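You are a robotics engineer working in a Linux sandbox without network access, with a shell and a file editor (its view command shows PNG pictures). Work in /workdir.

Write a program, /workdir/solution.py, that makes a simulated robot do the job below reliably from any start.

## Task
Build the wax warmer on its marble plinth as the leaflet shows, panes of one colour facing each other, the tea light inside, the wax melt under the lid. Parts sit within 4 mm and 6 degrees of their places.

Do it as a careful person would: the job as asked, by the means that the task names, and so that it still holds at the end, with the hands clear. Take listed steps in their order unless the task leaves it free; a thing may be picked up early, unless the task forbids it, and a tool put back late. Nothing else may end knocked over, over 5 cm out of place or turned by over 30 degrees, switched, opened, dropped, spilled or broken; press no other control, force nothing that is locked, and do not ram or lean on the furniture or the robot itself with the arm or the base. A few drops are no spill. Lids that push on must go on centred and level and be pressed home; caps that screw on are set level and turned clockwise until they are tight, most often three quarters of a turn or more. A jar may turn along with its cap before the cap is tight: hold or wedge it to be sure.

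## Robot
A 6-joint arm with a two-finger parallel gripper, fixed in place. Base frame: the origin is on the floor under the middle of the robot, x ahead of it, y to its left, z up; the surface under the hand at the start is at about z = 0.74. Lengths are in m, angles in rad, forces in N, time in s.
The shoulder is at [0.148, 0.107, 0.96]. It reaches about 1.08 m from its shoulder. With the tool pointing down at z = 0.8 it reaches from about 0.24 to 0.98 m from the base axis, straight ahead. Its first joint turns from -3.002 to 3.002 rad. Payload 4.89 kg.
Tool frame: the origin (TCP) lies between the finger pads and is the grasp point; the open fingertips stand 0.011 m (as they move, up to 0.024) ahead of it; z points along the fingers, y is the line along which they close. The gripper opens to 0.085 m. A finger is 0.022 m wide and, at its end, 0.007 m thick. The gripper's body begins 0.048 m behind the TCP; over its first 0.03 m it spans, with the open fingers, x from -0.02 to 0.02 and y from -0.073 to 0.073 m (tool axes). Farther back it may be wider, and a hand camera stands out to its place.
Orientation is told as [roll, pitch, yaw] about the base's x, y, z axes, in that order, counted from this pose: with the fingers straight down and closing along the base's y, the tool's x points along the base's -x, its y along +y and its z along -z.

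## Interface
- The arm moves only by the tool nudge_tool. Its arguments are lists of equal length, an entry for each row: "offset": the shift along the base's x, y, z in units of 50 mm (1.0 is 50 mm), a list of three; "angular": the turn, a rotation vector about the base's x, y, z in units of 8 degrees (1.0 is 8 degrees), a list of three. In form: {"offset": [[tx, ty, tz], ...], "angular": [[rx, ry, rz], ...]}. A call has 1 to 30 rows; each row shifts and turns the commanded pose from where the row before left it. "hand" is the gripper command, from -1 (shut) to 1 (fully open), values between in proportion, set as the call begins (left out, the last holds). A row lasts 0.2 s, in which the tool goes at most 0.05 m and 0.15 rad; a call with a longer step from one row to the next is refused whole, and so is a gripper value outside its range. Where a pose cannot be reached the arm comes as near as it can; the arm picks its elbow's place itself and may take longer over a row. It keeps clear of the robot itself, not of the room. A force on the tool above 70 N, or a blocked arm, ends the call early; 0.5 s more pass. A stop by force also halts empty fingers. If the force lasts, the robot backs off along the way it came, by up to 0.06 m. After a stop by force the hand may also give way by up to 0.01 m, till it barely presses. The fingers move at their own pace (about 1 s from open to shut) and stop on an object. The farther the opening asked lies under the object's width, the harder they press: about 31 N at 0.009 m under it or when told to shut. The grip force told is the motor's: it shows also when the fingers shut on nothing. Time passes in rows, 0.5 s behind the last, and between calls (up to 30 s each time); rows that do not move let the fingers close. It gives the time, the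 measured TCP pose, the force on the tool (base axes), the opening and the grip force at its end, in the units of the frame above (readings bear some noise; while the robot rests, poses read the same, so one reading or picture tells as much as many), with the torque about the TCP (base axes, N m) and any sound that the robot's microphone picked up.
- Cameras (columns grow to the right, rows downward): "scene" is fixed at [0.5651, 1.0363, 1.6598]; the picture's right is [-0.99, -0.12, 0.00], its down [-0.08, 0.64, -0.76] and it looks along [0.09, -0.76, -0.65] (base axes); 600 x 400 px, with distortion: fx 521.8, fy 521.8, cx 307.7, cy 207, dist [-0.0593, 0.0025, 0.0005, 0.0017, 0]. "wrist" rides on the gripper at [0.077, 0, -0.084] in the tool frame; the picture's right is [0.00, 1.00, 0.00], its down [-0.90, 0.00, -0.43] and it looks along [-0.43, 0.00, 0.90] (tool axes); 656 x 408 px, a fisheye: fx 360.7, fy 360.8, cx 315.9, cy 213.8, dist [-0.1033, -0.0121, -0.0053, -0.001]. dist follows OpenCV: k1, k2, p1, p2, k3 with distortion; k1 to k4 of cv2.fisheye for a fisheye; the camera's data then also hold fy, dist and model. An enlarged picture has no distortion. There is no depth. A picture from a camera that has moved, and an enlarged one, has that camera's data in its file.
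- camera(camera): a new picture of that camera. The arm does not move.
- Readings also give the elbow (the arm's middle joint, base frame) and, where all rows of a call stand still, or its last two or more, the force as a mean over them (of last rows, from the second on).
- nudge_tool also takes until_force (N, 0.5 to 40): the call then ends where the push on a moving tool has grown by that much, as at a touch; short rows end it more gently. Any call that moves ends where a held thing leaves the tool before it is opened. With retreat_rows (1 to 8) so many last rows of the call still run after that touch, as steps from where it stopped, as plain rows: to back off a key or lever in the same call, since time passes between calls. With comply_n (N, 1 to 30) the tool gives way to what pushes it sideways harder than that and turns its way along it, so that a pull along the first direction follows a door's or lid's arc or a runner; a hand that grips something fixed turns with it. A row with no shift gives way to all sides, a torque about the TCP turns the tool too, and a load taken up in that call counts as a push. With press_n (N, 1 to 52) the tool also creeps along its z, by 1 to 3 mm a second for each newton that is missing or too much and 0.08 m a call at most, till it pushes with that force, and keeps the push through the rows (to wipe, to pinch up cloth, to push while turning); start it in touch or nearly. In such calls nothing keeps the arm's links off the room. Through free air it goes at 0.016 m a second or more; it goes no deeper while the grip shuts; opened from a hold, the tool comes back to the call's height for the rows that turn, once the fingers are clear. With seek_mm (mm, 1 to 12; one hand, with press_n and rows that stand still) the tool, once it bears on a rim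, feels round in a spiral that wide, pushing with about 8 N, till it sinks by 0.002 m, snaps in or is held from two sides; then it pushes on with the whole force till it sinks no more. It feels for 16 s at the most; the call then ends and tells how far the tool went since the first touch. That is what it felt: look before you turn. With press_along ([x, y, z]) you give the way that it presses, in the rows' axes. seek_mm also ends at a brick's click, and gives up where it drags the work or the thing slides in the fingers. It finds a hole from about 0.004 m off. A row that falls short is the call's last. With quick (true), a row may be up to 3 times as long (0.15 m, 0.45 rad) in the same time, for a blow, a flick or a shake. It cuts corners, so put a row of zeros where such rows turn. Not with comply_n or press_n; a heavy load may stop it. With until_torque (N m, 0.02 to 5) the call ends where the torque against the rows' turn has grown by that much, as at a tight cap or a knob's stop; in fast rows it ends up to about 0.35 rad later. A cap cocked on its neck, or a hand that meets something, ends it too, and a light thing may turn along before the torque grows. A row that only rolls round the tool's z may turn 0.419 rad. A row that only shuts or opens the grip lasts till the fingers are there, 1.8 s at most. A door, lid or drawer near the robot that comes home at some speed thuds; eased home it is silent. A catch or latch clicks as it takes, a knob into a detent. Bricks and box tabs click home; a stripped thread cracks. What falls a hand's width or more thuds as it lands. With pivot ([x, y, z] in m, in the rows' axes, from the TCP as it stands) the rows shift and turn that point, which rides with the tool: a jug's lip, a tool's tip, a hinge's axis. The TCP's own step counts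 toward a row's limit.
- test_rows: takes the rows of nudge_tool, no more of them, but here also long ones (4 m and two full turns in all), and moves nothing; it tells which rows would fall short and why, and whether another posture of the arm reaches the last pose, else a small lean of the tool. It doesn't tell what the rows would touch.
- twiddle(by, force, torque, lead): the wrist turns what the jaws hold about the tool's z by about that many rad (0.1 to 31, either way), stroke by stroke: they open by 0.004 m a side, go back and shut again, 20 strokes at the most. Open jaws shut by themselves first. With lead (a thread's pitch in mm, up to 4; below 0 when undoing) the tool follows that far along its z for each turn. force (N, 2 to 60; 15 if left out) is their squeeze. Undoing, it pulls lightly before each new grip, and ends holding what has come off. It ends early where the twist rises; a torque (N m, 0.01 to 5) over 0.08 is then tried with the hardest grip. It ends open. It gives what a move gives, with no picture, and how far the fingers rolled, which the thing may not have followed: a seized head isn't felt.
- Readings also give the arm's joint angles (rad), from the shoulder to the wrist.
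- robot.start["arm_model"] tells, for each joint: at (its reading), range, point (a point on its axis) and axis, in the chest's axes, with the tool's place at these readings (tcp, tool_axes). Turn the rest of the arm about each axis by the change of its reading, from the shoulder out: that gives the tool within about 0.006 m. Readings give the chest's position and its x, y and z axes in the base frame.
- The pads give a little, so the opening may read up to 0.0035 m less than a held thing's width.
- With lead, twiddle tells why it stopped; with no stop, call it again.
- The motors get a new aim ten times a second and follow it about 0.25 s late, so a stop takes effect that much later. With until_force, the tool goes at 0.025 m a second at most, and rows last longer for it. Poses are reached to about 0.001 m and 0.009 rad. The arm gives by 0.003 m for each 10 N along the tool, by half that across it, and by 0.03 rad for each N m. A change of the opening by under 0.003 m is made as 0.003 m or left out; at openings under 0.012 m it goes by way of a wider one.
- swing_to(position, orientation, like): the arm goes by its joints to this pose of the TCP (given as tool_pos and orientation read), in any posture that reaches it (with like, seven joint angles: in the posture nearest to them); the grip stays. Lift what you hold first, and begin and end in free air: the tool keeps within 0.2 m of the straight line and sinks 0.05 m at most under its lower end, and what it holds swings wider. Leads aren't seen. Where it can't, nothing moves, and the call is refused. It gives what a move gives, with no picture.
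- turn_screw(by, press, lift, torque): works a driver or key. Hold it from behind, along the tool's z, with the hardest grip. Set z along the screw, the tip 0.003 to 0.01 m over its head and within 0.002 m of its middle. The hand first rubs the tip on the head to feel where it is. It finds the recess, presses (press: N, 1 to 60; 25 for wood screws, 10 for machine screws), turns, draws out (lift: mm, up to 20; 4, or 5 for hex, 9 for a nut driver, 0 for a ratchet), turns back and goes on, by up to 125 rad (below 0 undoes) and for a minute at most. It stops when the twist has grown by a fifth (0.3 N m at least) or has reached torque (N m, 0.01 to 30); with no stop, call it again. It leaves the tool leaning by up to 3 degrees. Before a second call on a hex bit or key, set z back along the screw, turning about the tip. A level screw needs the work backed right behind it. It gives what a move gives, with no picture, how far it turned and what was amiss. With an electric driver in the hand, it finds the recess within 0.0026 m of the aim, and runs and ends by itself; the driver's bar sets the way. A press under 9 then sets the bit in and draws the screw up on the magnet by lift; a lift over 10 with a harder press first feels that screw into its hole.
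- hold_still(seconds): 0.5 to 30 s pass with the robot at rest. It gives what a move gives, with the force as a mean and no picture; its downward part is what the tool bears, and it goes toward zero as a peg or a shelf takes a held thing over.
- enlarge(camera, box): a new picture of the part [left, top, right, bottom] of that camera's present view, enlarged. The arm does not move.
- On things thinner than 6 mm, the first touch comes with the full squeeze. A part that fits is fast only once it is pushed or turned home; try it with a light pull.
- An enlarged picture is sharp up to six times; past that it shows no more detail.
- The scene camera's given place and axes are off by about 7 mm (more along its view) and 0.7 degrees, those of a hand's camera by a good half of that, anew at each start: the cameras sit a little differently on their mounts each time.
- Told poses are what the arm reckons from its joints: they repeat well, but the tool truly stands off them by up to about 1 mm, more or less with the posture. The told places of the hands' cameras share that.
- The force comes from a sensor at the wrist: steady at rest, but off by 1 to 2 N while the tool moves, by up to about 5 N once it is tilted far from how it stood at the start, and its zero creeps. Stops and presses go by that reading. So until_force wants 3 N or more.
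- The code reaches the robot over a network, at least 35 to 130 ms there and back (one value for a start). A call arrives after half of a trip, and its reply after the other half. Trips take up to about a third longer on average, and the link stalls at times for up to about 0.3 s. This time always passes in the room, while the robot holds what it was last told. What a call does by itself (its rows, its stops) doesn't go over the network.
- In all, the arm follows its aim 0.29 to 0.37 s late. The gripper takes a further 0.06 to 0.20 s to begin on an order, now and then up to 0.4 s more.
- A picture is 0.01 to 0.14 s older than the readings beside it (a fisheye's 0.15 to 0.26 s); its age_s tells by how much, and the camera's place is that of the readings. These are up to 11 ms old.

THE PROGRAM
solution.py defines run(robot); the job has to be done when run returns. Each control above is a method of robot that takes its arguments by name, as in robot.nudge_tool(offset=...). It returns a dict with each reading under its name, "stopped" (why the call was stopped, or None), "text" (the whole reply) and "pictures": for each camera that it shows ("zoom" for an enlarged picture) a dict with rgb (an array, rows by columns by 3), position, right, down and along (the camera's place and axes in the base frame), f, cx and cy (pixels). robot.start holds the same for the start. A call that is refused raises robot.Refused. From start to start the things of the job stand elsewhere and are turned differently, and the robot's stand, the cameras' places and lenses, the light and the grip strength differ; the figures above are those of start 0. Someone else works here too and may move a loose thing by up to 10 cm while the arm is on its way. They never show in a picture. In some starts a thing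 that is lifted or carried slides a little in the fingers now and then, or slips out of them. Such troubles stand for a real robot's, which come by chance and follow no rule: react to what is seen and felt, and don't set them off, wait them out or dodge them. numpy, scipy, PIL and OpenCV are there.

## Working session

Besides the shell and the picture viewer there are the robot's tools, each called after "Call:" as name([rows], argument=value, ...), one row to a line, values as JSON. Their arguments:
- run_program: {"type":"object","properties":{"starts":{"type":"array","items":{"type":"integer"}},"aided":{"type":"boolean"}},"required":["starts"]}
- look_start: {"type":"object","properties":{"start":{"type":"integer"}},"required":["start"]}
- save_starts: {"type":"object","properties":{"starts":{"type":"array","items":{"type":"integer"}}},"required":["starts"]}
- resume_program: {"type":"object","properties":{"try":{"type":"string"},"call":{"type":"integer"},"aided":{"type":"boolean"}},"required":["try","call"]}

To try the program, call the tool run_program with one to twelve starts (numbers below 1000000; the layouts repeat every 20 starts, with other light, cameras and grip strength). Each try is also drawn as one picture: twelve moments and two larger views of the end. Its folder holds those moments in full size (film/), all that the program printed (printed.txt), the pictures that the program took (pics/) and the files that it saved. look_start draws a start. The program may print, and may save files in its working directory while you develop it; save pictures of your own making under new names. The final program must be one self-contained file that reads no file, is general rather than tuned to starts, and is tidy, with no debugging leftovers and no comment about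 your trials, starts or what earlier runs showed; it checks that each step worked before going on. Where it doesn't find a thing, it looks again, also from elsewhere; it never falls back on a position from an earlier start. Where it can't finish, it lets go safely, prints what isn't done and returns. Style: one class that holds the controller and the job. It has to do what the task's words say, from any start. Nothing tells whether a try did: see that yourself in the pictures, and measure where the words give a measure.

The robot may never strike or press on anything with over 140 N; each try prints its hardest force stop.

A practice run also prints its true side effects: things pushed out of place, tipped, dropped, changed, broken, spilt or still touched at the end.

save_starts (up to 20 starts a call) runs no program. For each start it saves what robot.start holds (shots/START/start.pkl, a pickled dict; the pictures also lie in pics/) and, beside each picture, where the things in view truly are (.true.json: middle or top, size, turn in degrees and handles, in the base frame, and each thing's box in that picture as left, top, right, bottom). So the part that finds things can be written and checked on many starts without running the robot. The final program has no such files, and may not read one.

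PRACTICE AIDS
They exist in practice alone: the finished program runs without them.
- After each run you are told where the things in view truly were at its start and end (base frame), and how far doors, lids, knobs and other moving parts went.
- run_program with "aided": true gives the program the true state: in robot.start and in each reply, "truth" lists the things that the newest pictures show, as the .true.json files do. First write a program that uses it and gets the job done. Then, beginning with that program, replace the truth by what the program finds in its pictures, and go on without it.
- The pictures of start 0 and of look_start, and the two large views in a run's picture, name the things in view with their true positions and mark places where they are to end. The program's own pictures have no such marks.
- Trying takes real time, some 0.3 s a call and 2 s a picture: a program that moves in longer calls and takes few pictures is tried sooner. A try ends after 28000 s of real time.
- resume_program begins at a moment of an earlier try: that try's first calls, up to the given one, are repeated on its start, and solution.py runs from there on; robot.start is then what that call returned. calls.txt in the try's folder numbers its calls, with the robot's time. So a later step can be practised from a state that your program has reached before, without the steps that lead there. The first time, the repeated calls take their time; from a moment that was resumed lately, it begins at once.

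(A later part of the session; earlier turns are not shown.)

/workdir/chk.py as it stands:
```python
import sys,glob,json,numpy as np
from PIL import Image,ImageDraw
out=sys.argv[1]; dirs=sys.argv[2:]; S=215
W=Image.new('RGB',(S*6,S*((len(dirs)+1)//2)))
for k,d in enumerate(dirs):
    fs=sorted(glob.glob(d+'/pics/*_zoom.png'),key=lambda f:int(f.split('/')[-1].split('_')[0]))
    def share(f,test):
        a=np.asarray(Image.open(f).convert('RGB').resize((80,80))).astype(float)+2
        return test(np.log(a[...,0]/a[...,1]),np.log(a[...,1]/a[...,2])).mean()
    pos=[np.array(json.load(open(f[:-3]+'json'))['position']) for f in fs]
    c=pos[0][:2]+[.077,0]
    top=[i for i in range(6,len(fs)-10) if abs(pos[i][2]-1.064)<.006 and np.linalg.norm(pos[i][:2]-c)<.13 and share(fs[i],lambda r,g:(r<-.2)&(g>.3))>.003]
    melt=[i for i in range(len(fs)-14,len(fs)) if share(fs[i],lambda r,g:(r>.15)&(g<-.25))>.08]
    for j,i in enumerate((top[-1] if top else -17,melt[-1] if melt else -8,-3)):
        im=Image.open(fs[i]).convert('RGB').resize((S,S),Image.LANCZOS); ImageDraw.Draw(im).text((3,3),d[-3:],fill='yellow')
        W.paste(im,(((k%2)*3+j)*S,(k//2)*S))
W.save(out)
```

View /workdir/v35.png

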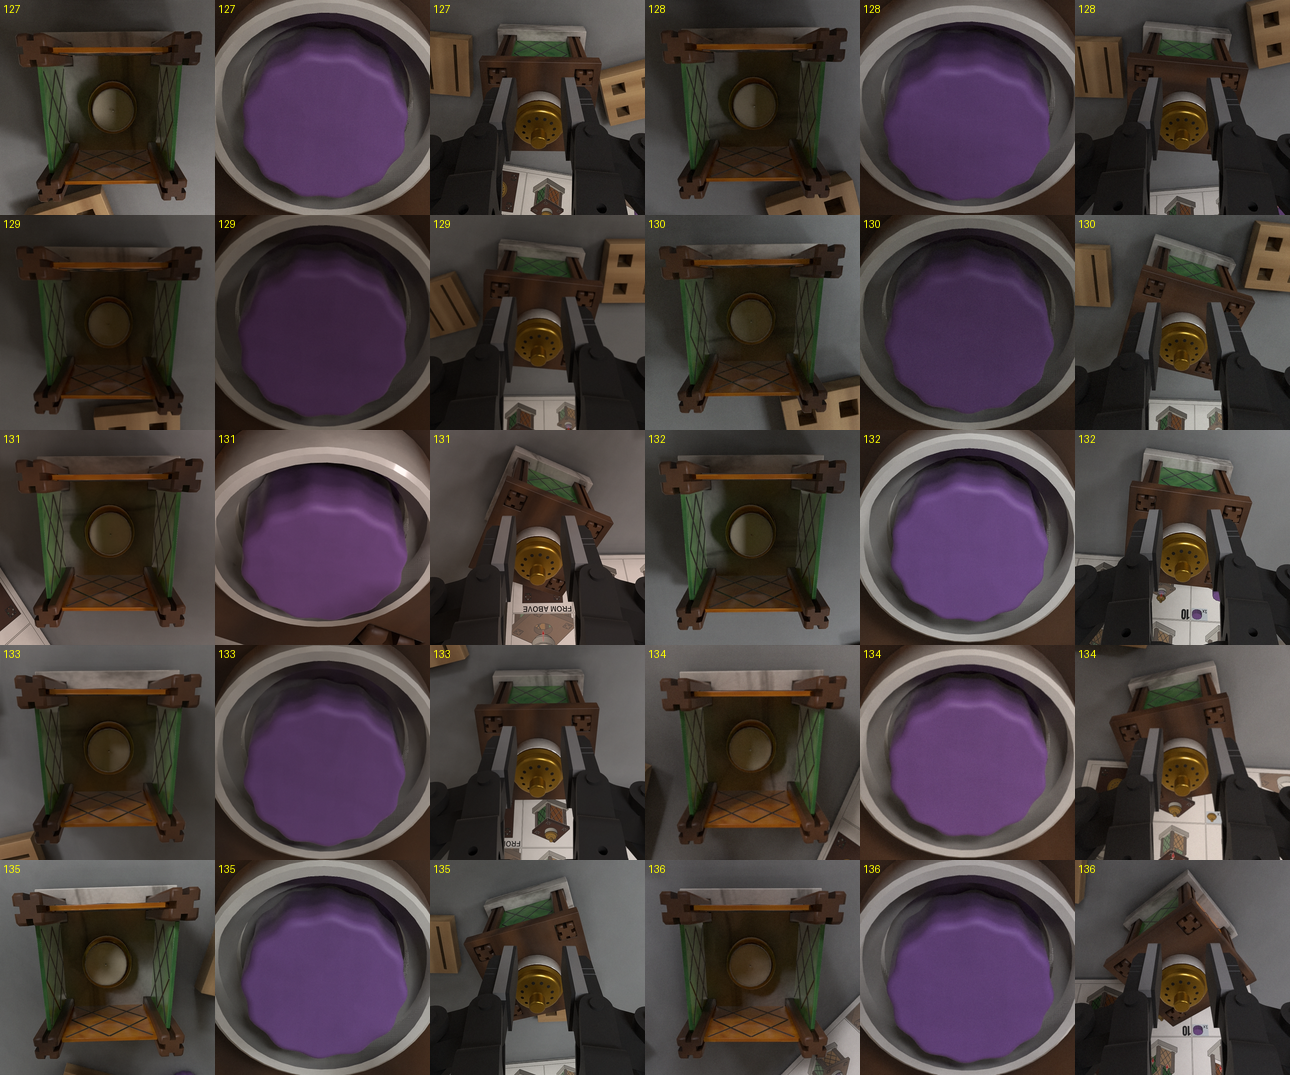

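Call:
run_program(starts=[137,138,139,140,141,142,143,144,145,146])

```text
start 137: the program ran to its end; ended at 594 s after 289 calls; force stops 0; side effects: none; picture: runs/036_start137/film.png
truly, at the start (base frame, m): marble plinth middle [0.835, -0.114, 0.754], turned -103.0 degrees; grooved post middle [0.565, 0.037, 0.81], turned -121.0 degrees; grooved post middle [0.541, -0.004, 0.81], turned -121.0 degrees; grooved post middle [0.607, 0.013, 0.81], turned -121.0 degrees; grooved post middle [0.582, -0.028, 0.81], turned -121.0 degrees; orange pane middle [0.667, -0.107, 0.792], turned 8.0 degrees; green pane middle [0.672, -0.146, 0.792], turned 8.0 degrees; orange pane middle [0.678, -0.186, 0.792], turned 8.0 degrees; green pane middle [0.683, -0.225, 0.792], turned 8.0 degrees; top frame middle [0.779, 0.155, 0.747], turned -79.0 degrees; candle cup middle [0.636, -0.58, 0.751], turned 60.0 degrees; cream tea light middle [0.541, -0.16, 0.747], turned 103.0 degrees; melting dish middle [0.79, -0.298, 0.753], turned -88.0 degrees; wax melt middle [0.631, -0.366, 0.749], turned -68.0 degrees; pierced lid middle [0.525, 0.301, 0.759], turned 10.0 degrees; post block middle [0.574, 0.005, 0.755], turned -121.0 degrees
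truly, at the end (base frame, m): marble plinth middle [0.835, -0.114, 0.754], turned -103.0 degrees; grooved post middle [0.801, -0.058, 0.81], turned 166.0 degrees; grooved post middle [0.78, -0.147, 0.81], turned -104.0 degrees; grooved post middle [0.891, -0.08, 0.81], turned -105.0 degrees; grooved post middle [0.869, -0.169, 0.81], turned -102.0 degrees; green pane middle [0.79, -0.104, 0.812], turned 77.0 degrees; orange pane middle [0.824, -0.158, 0.812], turned -14.0 degrees; top frame middle [0.836, -0.113, 0.863], turned -104.0 degrees; melting dish middle [0.837, -0.113, 0.875], turned -88.0 degrees; pierced lid middle [0.836, -0.113, 0.9], turned 11.0 degrees; pane stand middle [0.675, -0.166, 0.753], turned 8.0 degrees; post block middle [0.574, 0.005, 0.755], turned -121.0 degrees

start 138: the program ran to its end; ended at 675 s after 307 calls; force stops 0; side effects: none; picture: runs/036_start138/film.png
truly, at the start (base frame, m): marble plinth middle [0.442, -0.091, 0.754], turned 180.0 degrees; grooved post middle [0.547, 0.102, 0.81], turned -87.0 degrees; grooved post middle [0.549, 0.054, 0.81], turned -87.0 degrees; grooved post middle [0.595, 0.104, 0.81], turned -87.0 degrees; grooved post middle [0.597, 0.056, 0.81], turned -87.0 degrees; orange pane middle [0.638, -0.137, 0.792], turned 13.0 degrees; green pane middle [0.647, -0.176, 0.792], turned 13.0 degrees; orange pane middle [0.656, -0.215, 0.792], turned 13.0 degrees; green pane middle [0.665, -0.254, 0.792], turned 13.0 degrees; top frame middle [0.724, 0.058, 0.747], turned -109.0 degrees; candle cup middle [0.482, -0.408, 0.751], turned -53.0 degrees; cream tea light middle [0.592, -0.429, 0.747], turned -124.0 degrees; melting dish middle [0.687, -0.463, 0.753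], turned 13.0 degrees; wax melt middle [0.631, -0.342, 0.749], turned -139.0 degrees; pierced lid middle [0.721, 0.371, 0.759], turned -27.0 degrees; pane stand middle [0.651, -0.196, 0.753], turned 13.0 degrees
truly, at the end (base frame, m): marble plinth middle [0.442, -0.091, 0.754], turned 180.0 degrees; grooved post middle [0.396, -0.045, 0.81], turned 0.0 degrees; grooved post middle [0.396, -0.137, 0.81], turned -92.0 degrees; grooved post middle [0.488, -0.046, 0.81], turned -90.0 degrees; grooved post middle [0.488, -0.138, 0.81], turned -90.0 degrees; orange pane middle [0.443, -0.046, 0.812], turned 0.0 degrees; orange pane middle [0.441, -0.138, 0.812], turned 0.0 degrees; green pane middle [0.397, -0.091, 0.812], turned 90.0 degrees; top frame middle [0.442, -0.092, 0.863], turned -90.0 degrees; melting dish middle [0.441, -0.092, 0.875], turned 13.0 degrees; pierced lid middle [0.441, -0.093, 0.9], turned -28.0 degrees
Trying again: the top frame is not where it was.

start 139: the program ran to its end; ended at 640 s after 303 calls; force stops 0; side effects: none; picture: runs/036_start139/film.png
truly, at the start (base frame, m): marble plinth middle [0.423, -0.047, 0.754], turned 96.0 degrees; grooved post middle [0.548, 0.097, 0.81], turned -81.0 degrees; grooved post middle [0.556, 0.049, 0.81], turned -81.0 degrees; grooved post middle [0.596, 0.104, 0.81], turned -81.0 degrees; grooved post middle [0.603, 0.057, 0.81], turned -81.0 degrees; orange pane middle [0.66, -0.084, 0.792], turned -32.0 degrees; green pane middle [0.639, -0.118, 0.792], turned -32.0 degrees; orange pane middle [0.618, -0.152, 0.792], turned -32.0 degrees; green pane middle [0.597, -0.186, 0.792], turned -32.0 degrees; top frame middle [0.657, 0.244, 0.747], turned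 -8.0 degrees; candle cup middle [0.511, -0.364, 0.751], turned 146.0 degrees; cream tea light middle [0.663, -0.337, 0.747], turned 173.0 degrees; melting dish middle [0.585, -0.466, 0.753], turned 112.0 degrees; wax melt middle [0.282, -0.245, 0.749], turned 138.0 degrees; pierced lid middle [0.49, 0.41, 0.759], turned 130.0 degrees; post block middle [0.576, 0.077, 0.755], turned -81.0 degrees
truly, at the end (base frame, m): marble plinth middle [0.423, -0.047, 0.754], turned 96.0 degrees; grooved post middle [0.372, -0.006, 0.81], turned 6.0 degrees; grooved post middle [0.382, -0.098, 0.81], turned -84.0 degrees; grooved post middle [0.464, 0.004, 0.81], turned -85.0 degrees; grooved post middle [0.474, -0.087, 0.81], turned -82.0 degrees; green pane middle [0.377, -0.051, 0.812], turned -84.0 degrees; orange pane middle [0.427, -0.093, 0.812], turned 6.0 degrees; top frame middle [0.424, -0.046, 0.863], turned 7.0 degrees; melting dish middle [0.424, -0.046, 0.875], turned 118.0 degrees; pierced lid middle [0.424, -0.046, 0.9], turned 137.0 degrees
Trying again: the candle cup is not where it was.

start 140: the program ran to its end; ended at 646 s after 309 calls; force stops 0; side effects: none; picture: runs/036_start140/film.png
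truly, at the start (base frame, m): marble plinth middle [0.599, -0.003, 0.754], turned -107.0 degrees; grooved post middle [0.799, 0.056, 0.81], turned -96.0 degrees; grooved post middle [0.794, 0.009, 0.81], turned -96.0 degrees; grooved post middle [0.847, 0.051, 0.81], turned -96.0 degrees; grooved post middle [0.842, 0.003, 0.81], turned -96.0 degrees; orange pane middle [0.727, -0.134, 0.792], turned -6.0 degrees; green pane middle [0.723, -0.173, 0.792], turned -6.0 degrees; orange pane middle [0.718, -0.213, 0.792], turned -6.0 degrees; green pane middle [0.714, -0.253, 0.792], turned -6.0 degrees; top frame middle [0.796, 0.242, 0.747], turned 0.0 degrees; candle cup middle [0.841, -0.182, 0.751], turned -55.0 degrees; cream tea light middle [0.608, -0.326, 0.747], turned -103.0 degrees; melting dish middle [0.772, -0.363, 0.753], turned 82.0 degrees; wax melt middle [0.844, -0.475, 0.749], turned -151.0 degrees; pierced lid middle [0.772, 0.397, 0.759], turned 169.0 degrees; post block middle [0.821, 0.03, 0.755], turned -96.0 degrees
truly, at the end (base frame, m): marble plinth middle [0.599, -0.003, 0.754], turned -107.0 degrees; grooved post middle [0.569, 0.054, 0.81], turned 162.0 degrees; grooved post middle [0.542, -0.033, 0.81], turned -107.0 degrees; grooved post middle [0.657, 0.028, 0.81], turned -108.0 degrees; grooved post middle [0.63, -0.06, 0.81], turned -107.0 degrees; orange pane middle [0.612, 0.041, 0.812], turned -17.0 degrees; orange pane middle [0.585, -0.046, 0.812], turned -17.0 degrees; top frame middle [0.599, -0.002, 0.863], turned -17.0 degrees; melting dish middle [0.6, -0.003, 0.875], turned 81.0 degrees; pierced lid middle [0.6, -0.002, 0.9], turned 167.0 degrees; pane stand middle [0.72, -0.193, 0.753], turned -6.0 degrees
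Trying again: the candle cup has left the fingers.

start 141: the program ran to its end; ended at 610 s after 288 calls; force stops 0; side effects: none; picture: runs/036_start141/film.png
truly, at the start (base frame, m): marble plinth middle [0.811, -0.029, 0.754], turned 96.0 degrees; grooved post middle [0.548, 0.08, 0.81], turned -73.0 degrees; grooved post middle [0.562, 0.034, 0.81], turned -73.0 degrees; grooved post middle [0.594, 0.095, 0.81], turned -73.0 degrees; grooved post middle [0.608, 0.049, 0.81], turned -73.0 degrees; orange pane middle [0.729, -0.19, 0.792], turned -12.0 degrees; green pane middle [0.721, -0.229, 0.792], turned -12.0 degrees; orange pane middle [0.713, -0.269, 0.792], turned -12.0 degrees; green pane middle [0.705, -0.308, 0.792], turned -12.0 degrees; top frame middle [0.639, 0.271, 0.747], turned 36.0 degrees; candle cup middle [0.579, -0.062, 0.751], turned -78.0 degrees; cream tea light middle [0.547, -0.301, 0.747], turned -10.0 degrees; melting dish middle [0.443, -0.107, 0.753], turned -3.0 degrees; wax melt middle [0.714, -0.457, 0.749], turned -170.0 degrees; pierced lid middle [0.61, 0.458, 0.759], turned -76.0 degrees; post block middle [0.578, 0.065, 0.755], turned -73.0 degrees
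truly, at the end (base frame, m): marble plinth middle [0.811, -0.029, 0.754], turned 96.0 degrees; grooved post middle [0.76, 0.012, 0.81], turned 7.0 degrees; grooved post middle [0.77, -0.08, 0.81], turned -84.0 degrees; grooved post middle [0.852, 0.022, 0.81], turned -84.0 degrees; grooved post middle [0.862, -0.069, 0.81], turned -83.0 degrees; green pane middle [0.765, -0.034, 0.812], turned -83.0 degrees; orange pane middle [0.816, -0.075, 0.812], turned 6.0 degrees; top frame middle [0.81, -0.029, 0.863], turned 6.0 degrees; melting dish middle [0.81, -0.029, 0.875], turned 4.0 degrees; pierced lid middle [0.811, -0.029, 0.9], turned -69.0 degrees; post block middle [0.578, 0.065, 0.755], turned -73.0 degrees; pane stand middle [0.717, -0.249, 0.753], turned -12.0 degrees

start 142: the program ran to its end; ended at 609 s after 286 calls; force stops 0; side effects: none; picture: runs/036_start142/film.png
truly, at the start (base frame, m): marble plinth middle [0.712, -0.001, 0.754], turned 64.0 degrees; grooved post middle [0.693, 0.181, 0.81], turned -67.0 degrees; grooved post middle [0.712, 0.137, 0.81], turned -67.0 degrees; grooved post middle [0.738, 0.2, 0.81], turned -67.0 degrees; grooved post middle [0.756, 0.156, 0.81], turned -67.0 degrees; orange pane middle [0.552, -0.032, 0.792], turned -14.0 degrees; green pane middle [0.542, -0.07, 0.792], turned -14.0 degrees; orange pane middle [0.532, -0.109, 0.792], turned -14.0 degrees; green pane middle [0.522, -0.148, 0.792], turned -14.0 degrees; top frame middle [0.617, 0.419, 0.747], turned 147.0 degrees; candle cup middle [0.796, -0.245, 0.751], turned -142.0 degrees; cream tea light middle [0.451, -0.467, 0.747], turned 126.0 degrees; melting dish middle [0.665, -0.509, 0.753], turned 13.0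 degrees; wax melt middle [0.666, -0.297, 0.749], turned -19.0 degrees; pierced lid middle [0.477, 0.123, 0.759], turned 146.0 degrees; pane stand middle [0.537, -0.09, 0.753], turned -14.0 degrees
truly, at the end (base frame, m): marble plinth middle [0.712, -0.001, 0.754], turned 64.0 degrees; grooved post middle [0.69, 0.06, 0.81], turned -24.0 degrees; grooved post middle [0.65, -0.023, 0.81], turned -116.0 degrees; grooved post middle [0.773, 0.02, 0.81], turned -116.0 degrees; grooved post middle [0.733, -0.063, 0.81], turned -116.0 degrees; orange pane middle [0.691, -0.043, 0.812], turned -26.0 degrees; green pane middle [0.671, 0.018, 0.812], turned 64.0 degrees; top frame middle [0.711, -0.002, 0.863], turned 154.0 degrees; melting dish middle [0.711, -0.003, 0.875], turned 3.0 degrees; pierced lid middle [0.711, -0.003, 0.9], turned 151.0 degrees; pane stand middle [0.537, -0.09, 0.753], turned -14.0 degrees; post block middle [0.725, 0.169, 0.755], turned -67.0 degrees

start 143: the program ran to its end; ended at 622 s after 296 calls; force stops 0; side effects: none; picture: runs/036_start143/film.png
truly, at the start (base frame, m): marble plinth middle [0.583, -0.098, 0.754], turned 179.0 degrees; grooved post middle [0.612, 0.111, 0.81], turned -89.0 degrees; grooved post middle [0.613, 0.063, 0.81], turned -89.0 degrees; grooved post middle [0.66, 0.112, 0.81], turned -89.0 degrees; grooved post middle [0.661, 0.064, 0.81], turned -89.0 degrees; orange pane middle [0.511, -0.258, 0.792], turned 30.0 degrees; green pane middle [0.531, -0.293, 0.792], turned 30.0 degrees; orange pane middle [0.551, -0.327, 0.792], turned 30.0 degrees; green pane middle [0.571, -0.362, 0.792], turned 30.0 degrees; top frame middle [0.406, -0.022, 0.747], turned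 2.0 degrees; candle cup middle [0.676, -0.235, 0.751], turned 150.0 degrees; cream tea light middle [0.719, -0.351, 0.747], turned -77.0 degrees; melting dish middle [0.646, -0.501, 0.753], turned -68.0 degrees; wax melt middle [0.537, -0.464, 0.749], turned 133.0 degrees; pierced lid middle [0.557, 0.308, 0.759], turned -30.0 degrees; post block middle [0.637, 0.088, 0.755], turned -89.0 degrees
truly, at the end (base frame, m): marble plinth middle [0.583, -0.098, 0.754], turned 179.0 degrees; grooved post middle [0.537, -0.051, 0.81], turned -3.0 degrees; grooved post middle [0.536, -0.143, 0.81], turned -90.0 degrees; grooved post middle [0.629, -0.053, 0.81], turned -91.0 degrees; grooved post middle [0.628, -0.144, 0.81], turned -91.0 degrees; orange pane middle [0.581, -0.144, 0.812], turned -1.0 degrees; green pane middle [0.536, -0.098, 0.812], turned 89.0 degrees; top frame middle [0.583, -0.098, 0.863], turned -1.0 degrees; melting dish middle [0.583, -0.098, 0.875], turned -69.0 degrees; pierced lid middle [0.584, -0.098, 0.9], turned -35.0 degrees; pane stand middle [0.541, -0.31, 0.753], turned 30.0 degrees; post block middle [0.637, 0.088, 0.755], turned -89.0 degrees

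start 144: the program ran to its end; ended at 638 s after 294 calls; force stops 0; side effects: none; picture: runs/036_start144/film.png
truly, at the start (base frame, m): marble plinth middle [0.81, 0.02, 0.754], turned 5.0 degrees; grooved post middle [0.576, 0.042, 0.81], turned -66.0 degrees; grooved post middle [0.596, -0.002, 0.81], turned -66.0 degrees; grooved post middle [0.62, 0.061, 0.81], turned -66.0 degrees; grooved post middle [0.639, 0.018, 0.81], turned -66.0 degrees; orange pane middle [0.516, -0.115, 0.792], turned -18.0 degrees; green pane middle [0.503, -0.153, 0.792], turned -18.0 degrees; orange pane middle [0.49, -0.191, 0.792], turned -18.0 degrees; green pane middle [0.478, -0.229, 0.792], turned -18.0 degrees; top frame middle [0.433, 0.326, 0.747], turned 59.0 degrees; candle cup middle [0.669, -0.515, 0.751], turned -96.0 degrees; cream tea light middle [0.782, -0.204, 0.747], turned -7.0 degrees; melting dish middle [0.73, -0.348, 0.753], turned -149.0 degrees; wax melt middle [0.584, -0.366, 0.749], turned -1.0 degrees; pierced lid middle [0.644, 0.238, 0.759], turned 113.0 degrees; pane stand middle [0.497, -0.172, 0.753], turned -18.0 degrees
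truly, at the end (base frame, m): marble plinth middle [0.81, 0.02, 0.754], turned 5.0 degrees; grooved post middle [0.76, 0.061, 0.81], turned 5.0 degrees; grooved post middle [0.768, -0.03, 0.81], turned -86.0 degrees; grooved post middle [0.852, 0.069, 0.81], turned -87.0 degrees; grooved post middle [0.86, -0.022, 0.81], turned -84.0 degrees; green pane middle [0.764, 0.016, 0.812], turned -85.0 degrees; orange pane middle [0.813, -0.027, 0.812], turned 5.0 degrees; top frame middle [0.81, 0.02, 0.863], turned 95.0 degrees; melting dish middle [0.81, 0.019, 0.875], turned -145.0 degrees; pierced lid middle [0.81, 0.019, 0.9], turned 118.0 degrees; post block middle [0.608, 0.03, 0.755], turned -66.0 degrees; pane stand middle [0.497, -0.172, 0.753], turned -18.0 degrees; leaflet middle [1.004, -0.069, 0.873], turned -88.0 degrees

start 145: the program ran to its end; ended at 641 s after 294 calls; force stops 0; side effects: none; picture: runs/036_start145/film.png
truly, at the start (base frame, m): marble plinth middle [0.828, -0.137, 0.754], turned -87.0 degrees; grooved post middle [0.577, -0.01, 0.81], turned -77.0 degrees; grooved post middle [0.588, -0.057, 0.81], turned -77.0 degrees; grooved post middle [0.624, 0.001, 0.81], turned -77.0 degrees; grooved post middle [0.635, -0.046, 0.81], turned -77.0 degrees; orange pane middle [0.737, -0.28, 0.792], turned 29.0 degrees; green pane middle [0.756, -0.315, 0.792], turned 29.0 degrees; orange pane middle [0.776, -0.35, 0.792], turned 29.0 degrees; green pane middle [0.795, -0.385, 0.792], turned 29.0 degrees; top frame middle [0.636, 0.145, 0.747], turned -118.0 degrees; candle cup middle [0.632, -0.22, 0.751], turned -56.0 degrees; cream tea light middle [0.599, -0.377, 0.747], turned 58.0 degrees; melting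 dish middle [0.793, -0.492, 0.753], turned -64.0 degrees; wax melt middle [0.504, -0.586, 0.749], turned 39.0 degrees; pierced lid middle [0.564, 0.321, 0.759], turned -22.0 degrees; post block middle [0.606, -0.028, 0.755], turned -77.0 degrees
truly, at the end (base frame, m): marble plinth middle [0.828, -0.137, 0.754], turned -87.0 degrees; grooved post middle [0.779, -0.093, 0.81], turned 4.0 degrees; grooved post middle [0.785, -0.185, 0.81], turned -88.0 degrees; grooved post middle [0.871, -0.088, 0.81], turned -88.0 degrees; grooved post middle [0.877, -0.18, 0.81], turned -86.0 degrees; green pane middle [0.782, -0.139, 0.812], turned -86.0 degrees; orange pane middle [0.83, -0.182, 0.812], turned 3.0 degrees; top frame middle [0.828, -0.137, 0.863], turned -87.0 degrees; melting dish middle [0.828, -0.137, 0.875], turned -60.0 degrees; pierced lid middle [0.828, -0.137, 0.9], turned -19.0 degrees; post block middle [0.606, -0.028, 0.755], turned -77.0 degrees; pane stand middle [0.766, -0.332, 0.753], turned 29.0 degrees

start 146: the program ran to its end; ended at 615 s after 290 calls; force stops 0; side effects: none; picture: runs/036_start146/film.png
truly, at the start (base frame, m): marble plinth middle [0.772, -0.16, 0.754], turned -93.0 degrees; grooved post middle [0.594, -0.054, 0.81], turned -122.0 degrees; grooved post middle [0.569, -0.095, 0.81], turned -122.0 degrees; grooved post middle [0.635, -0.08, 0.81], turned -122.0 degrees; grooved post middle [0.61, -0.121, 0.81], turned -122.0 degrees; orange pane middle [0.738, -0.285, 0.792], turned 6.0 degrees; green pane middle [0.742, -0.325, 0.792], turned 6.0 degrees; orange pane middle [0.746, -0.365, 0.792], turned 6.0 degrees; green pane middle [0.75, -0.405, 0.792], turned 6.0 degrees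; top frame middle [0.576, 0.133, 0.747], turned -158.0 degrees; candle cup middle [0.889, -0.323, 0.751], turned 9.0 degrees; cream tea light middle [0.701, -0.636, 0.747], turned 171.0 degrees; melting dish middle [0.568, -0.503, 0.753], turned 5.0 degrees; wax melt middle [0.622, -0.376, 0.749], turned -90.0 degrees; pierced lid middle [0.721, 0.301, 0.759], turned -14.0 degrees
truly, at the end (base frame, m): marble plinth middle [0.772, -0.16, 0.754], turned -93.0 degrees; grooved post middle [0.729, -0.112, 0.81], turned 177.0 degrees; grooved post middle [0.724, -0.203, 0.81], turned -94.0 degrees; grooved post middle [0.821, -0.117, 0.81], turned -93.0 degrees; grooved post middle [0.816, -0.209, 0.81], turned -94.0 degrees; orange pane middle [0.77, -0.206, 0.812], turned -3.0 degrees; green pane middle [0.726, -0.158, 0.812], turned 87.0 degrees; top frame middle [0.772, -0.161, 0.863], turned 177.0 degrees; melting dish middle [0.772, -0.161, 0.875], turned 3.0 degrees; pierced lid middle [0.773, -0.161, 0.9], turned -18.0 degrees; post block middle [0.602, -0.088, 0.755], turned -122.0 degrees; pane stand middle [0.744, -0.345, 0.753], turned 6.0 degrees
```

```bash
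cd /workdir && python chk.py v36.png runs/036_start*; md5sum solution.py runs/035_start127/solution.py runs/036_start146/solution.py; for s in 035_start130 035_start136 036_start138 036_start139 036_start140; do echo $s; cat runs/$s/printed.txt; done; grep -nE "open\(|pickle|truth|time\.sleep" solution.py
```

```text
96d0fa3cd22122d9a218ef098aa5b7ec  solution.py
96d0fa3cd22122d9a218ef098aa5b7ec  runs/035_start127/solution.py
96d0fa3cd22122d9a218ef098aa5b7ec  runs/036_start146/solution.py
035_start130
Trying again: the candle cup is not where it was.
035_start136
Trying again: the top frame is not where it was.
036_start138
Trying again: the top frame is not where it was.
036_start139
Trying again: the candle cup is not where it was.
036_start140
Trying again: the candle cup has left the fingers.
```

View /workdir/v36.png

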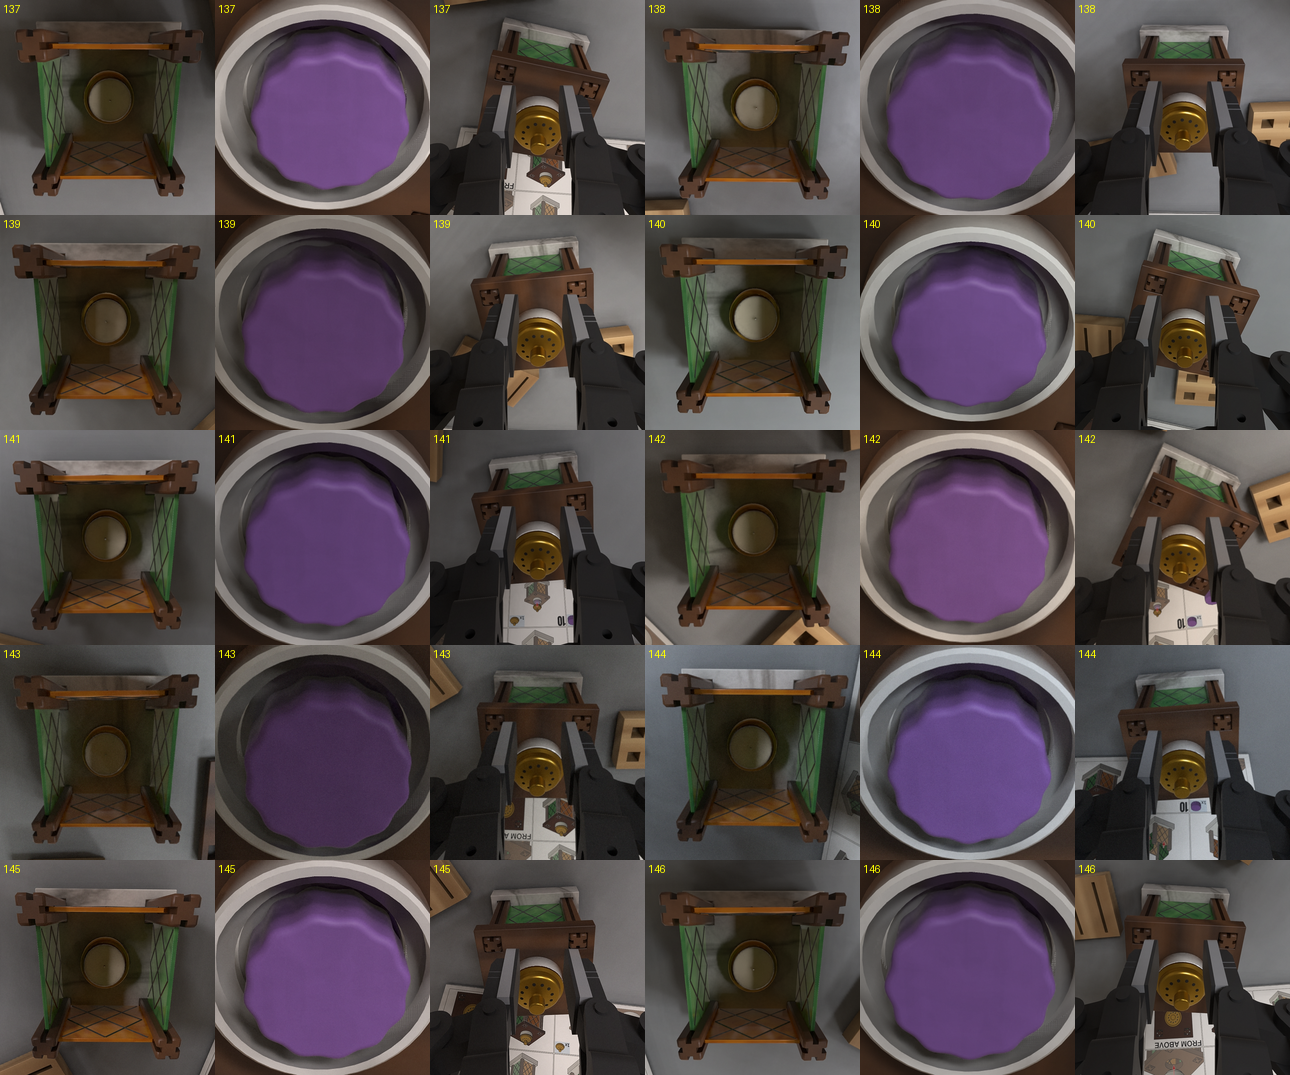

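View /workdir/runs/036_start140/film.png

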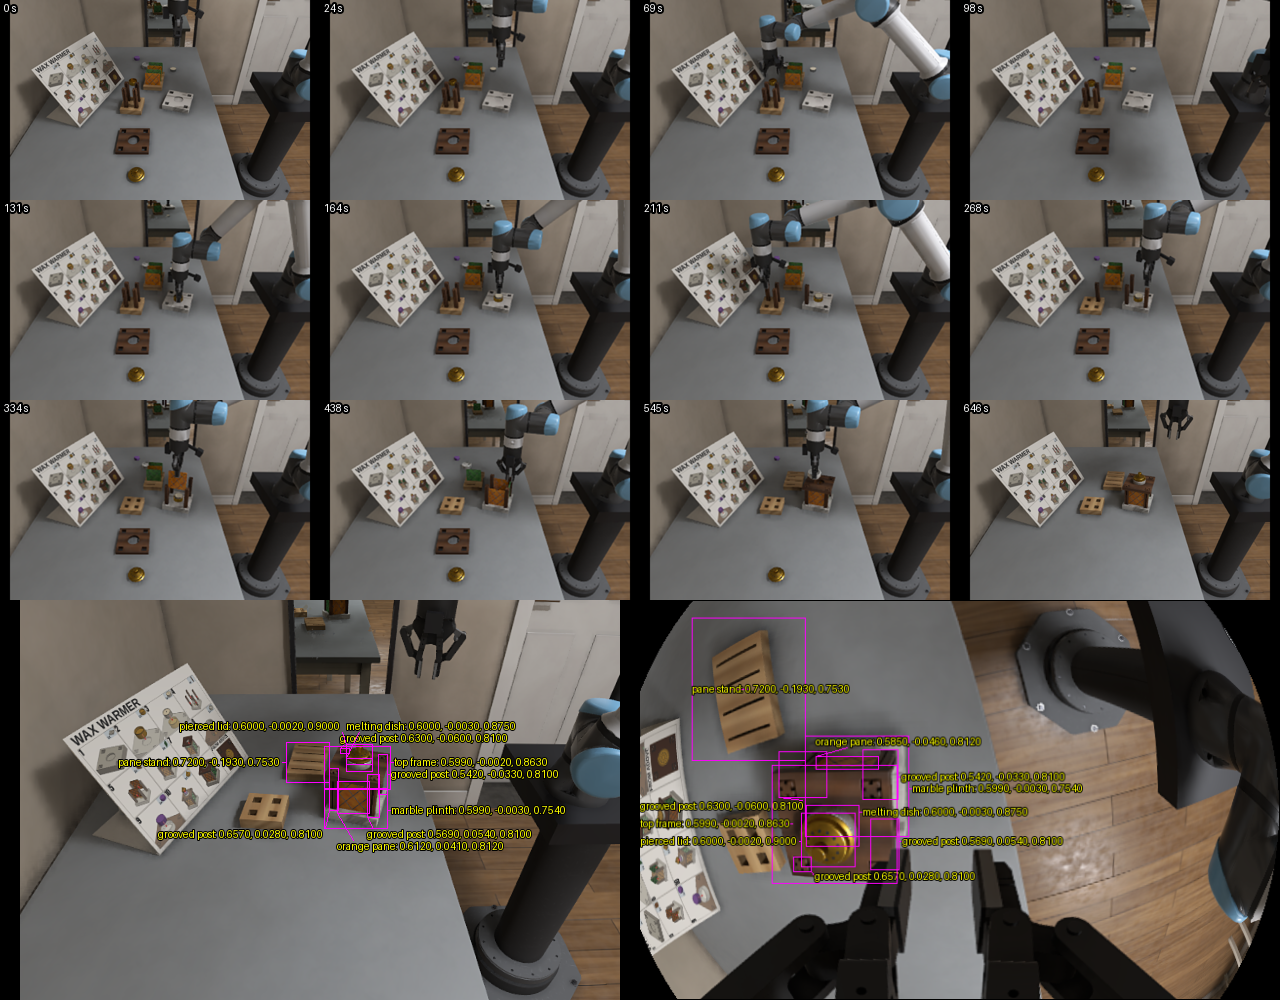

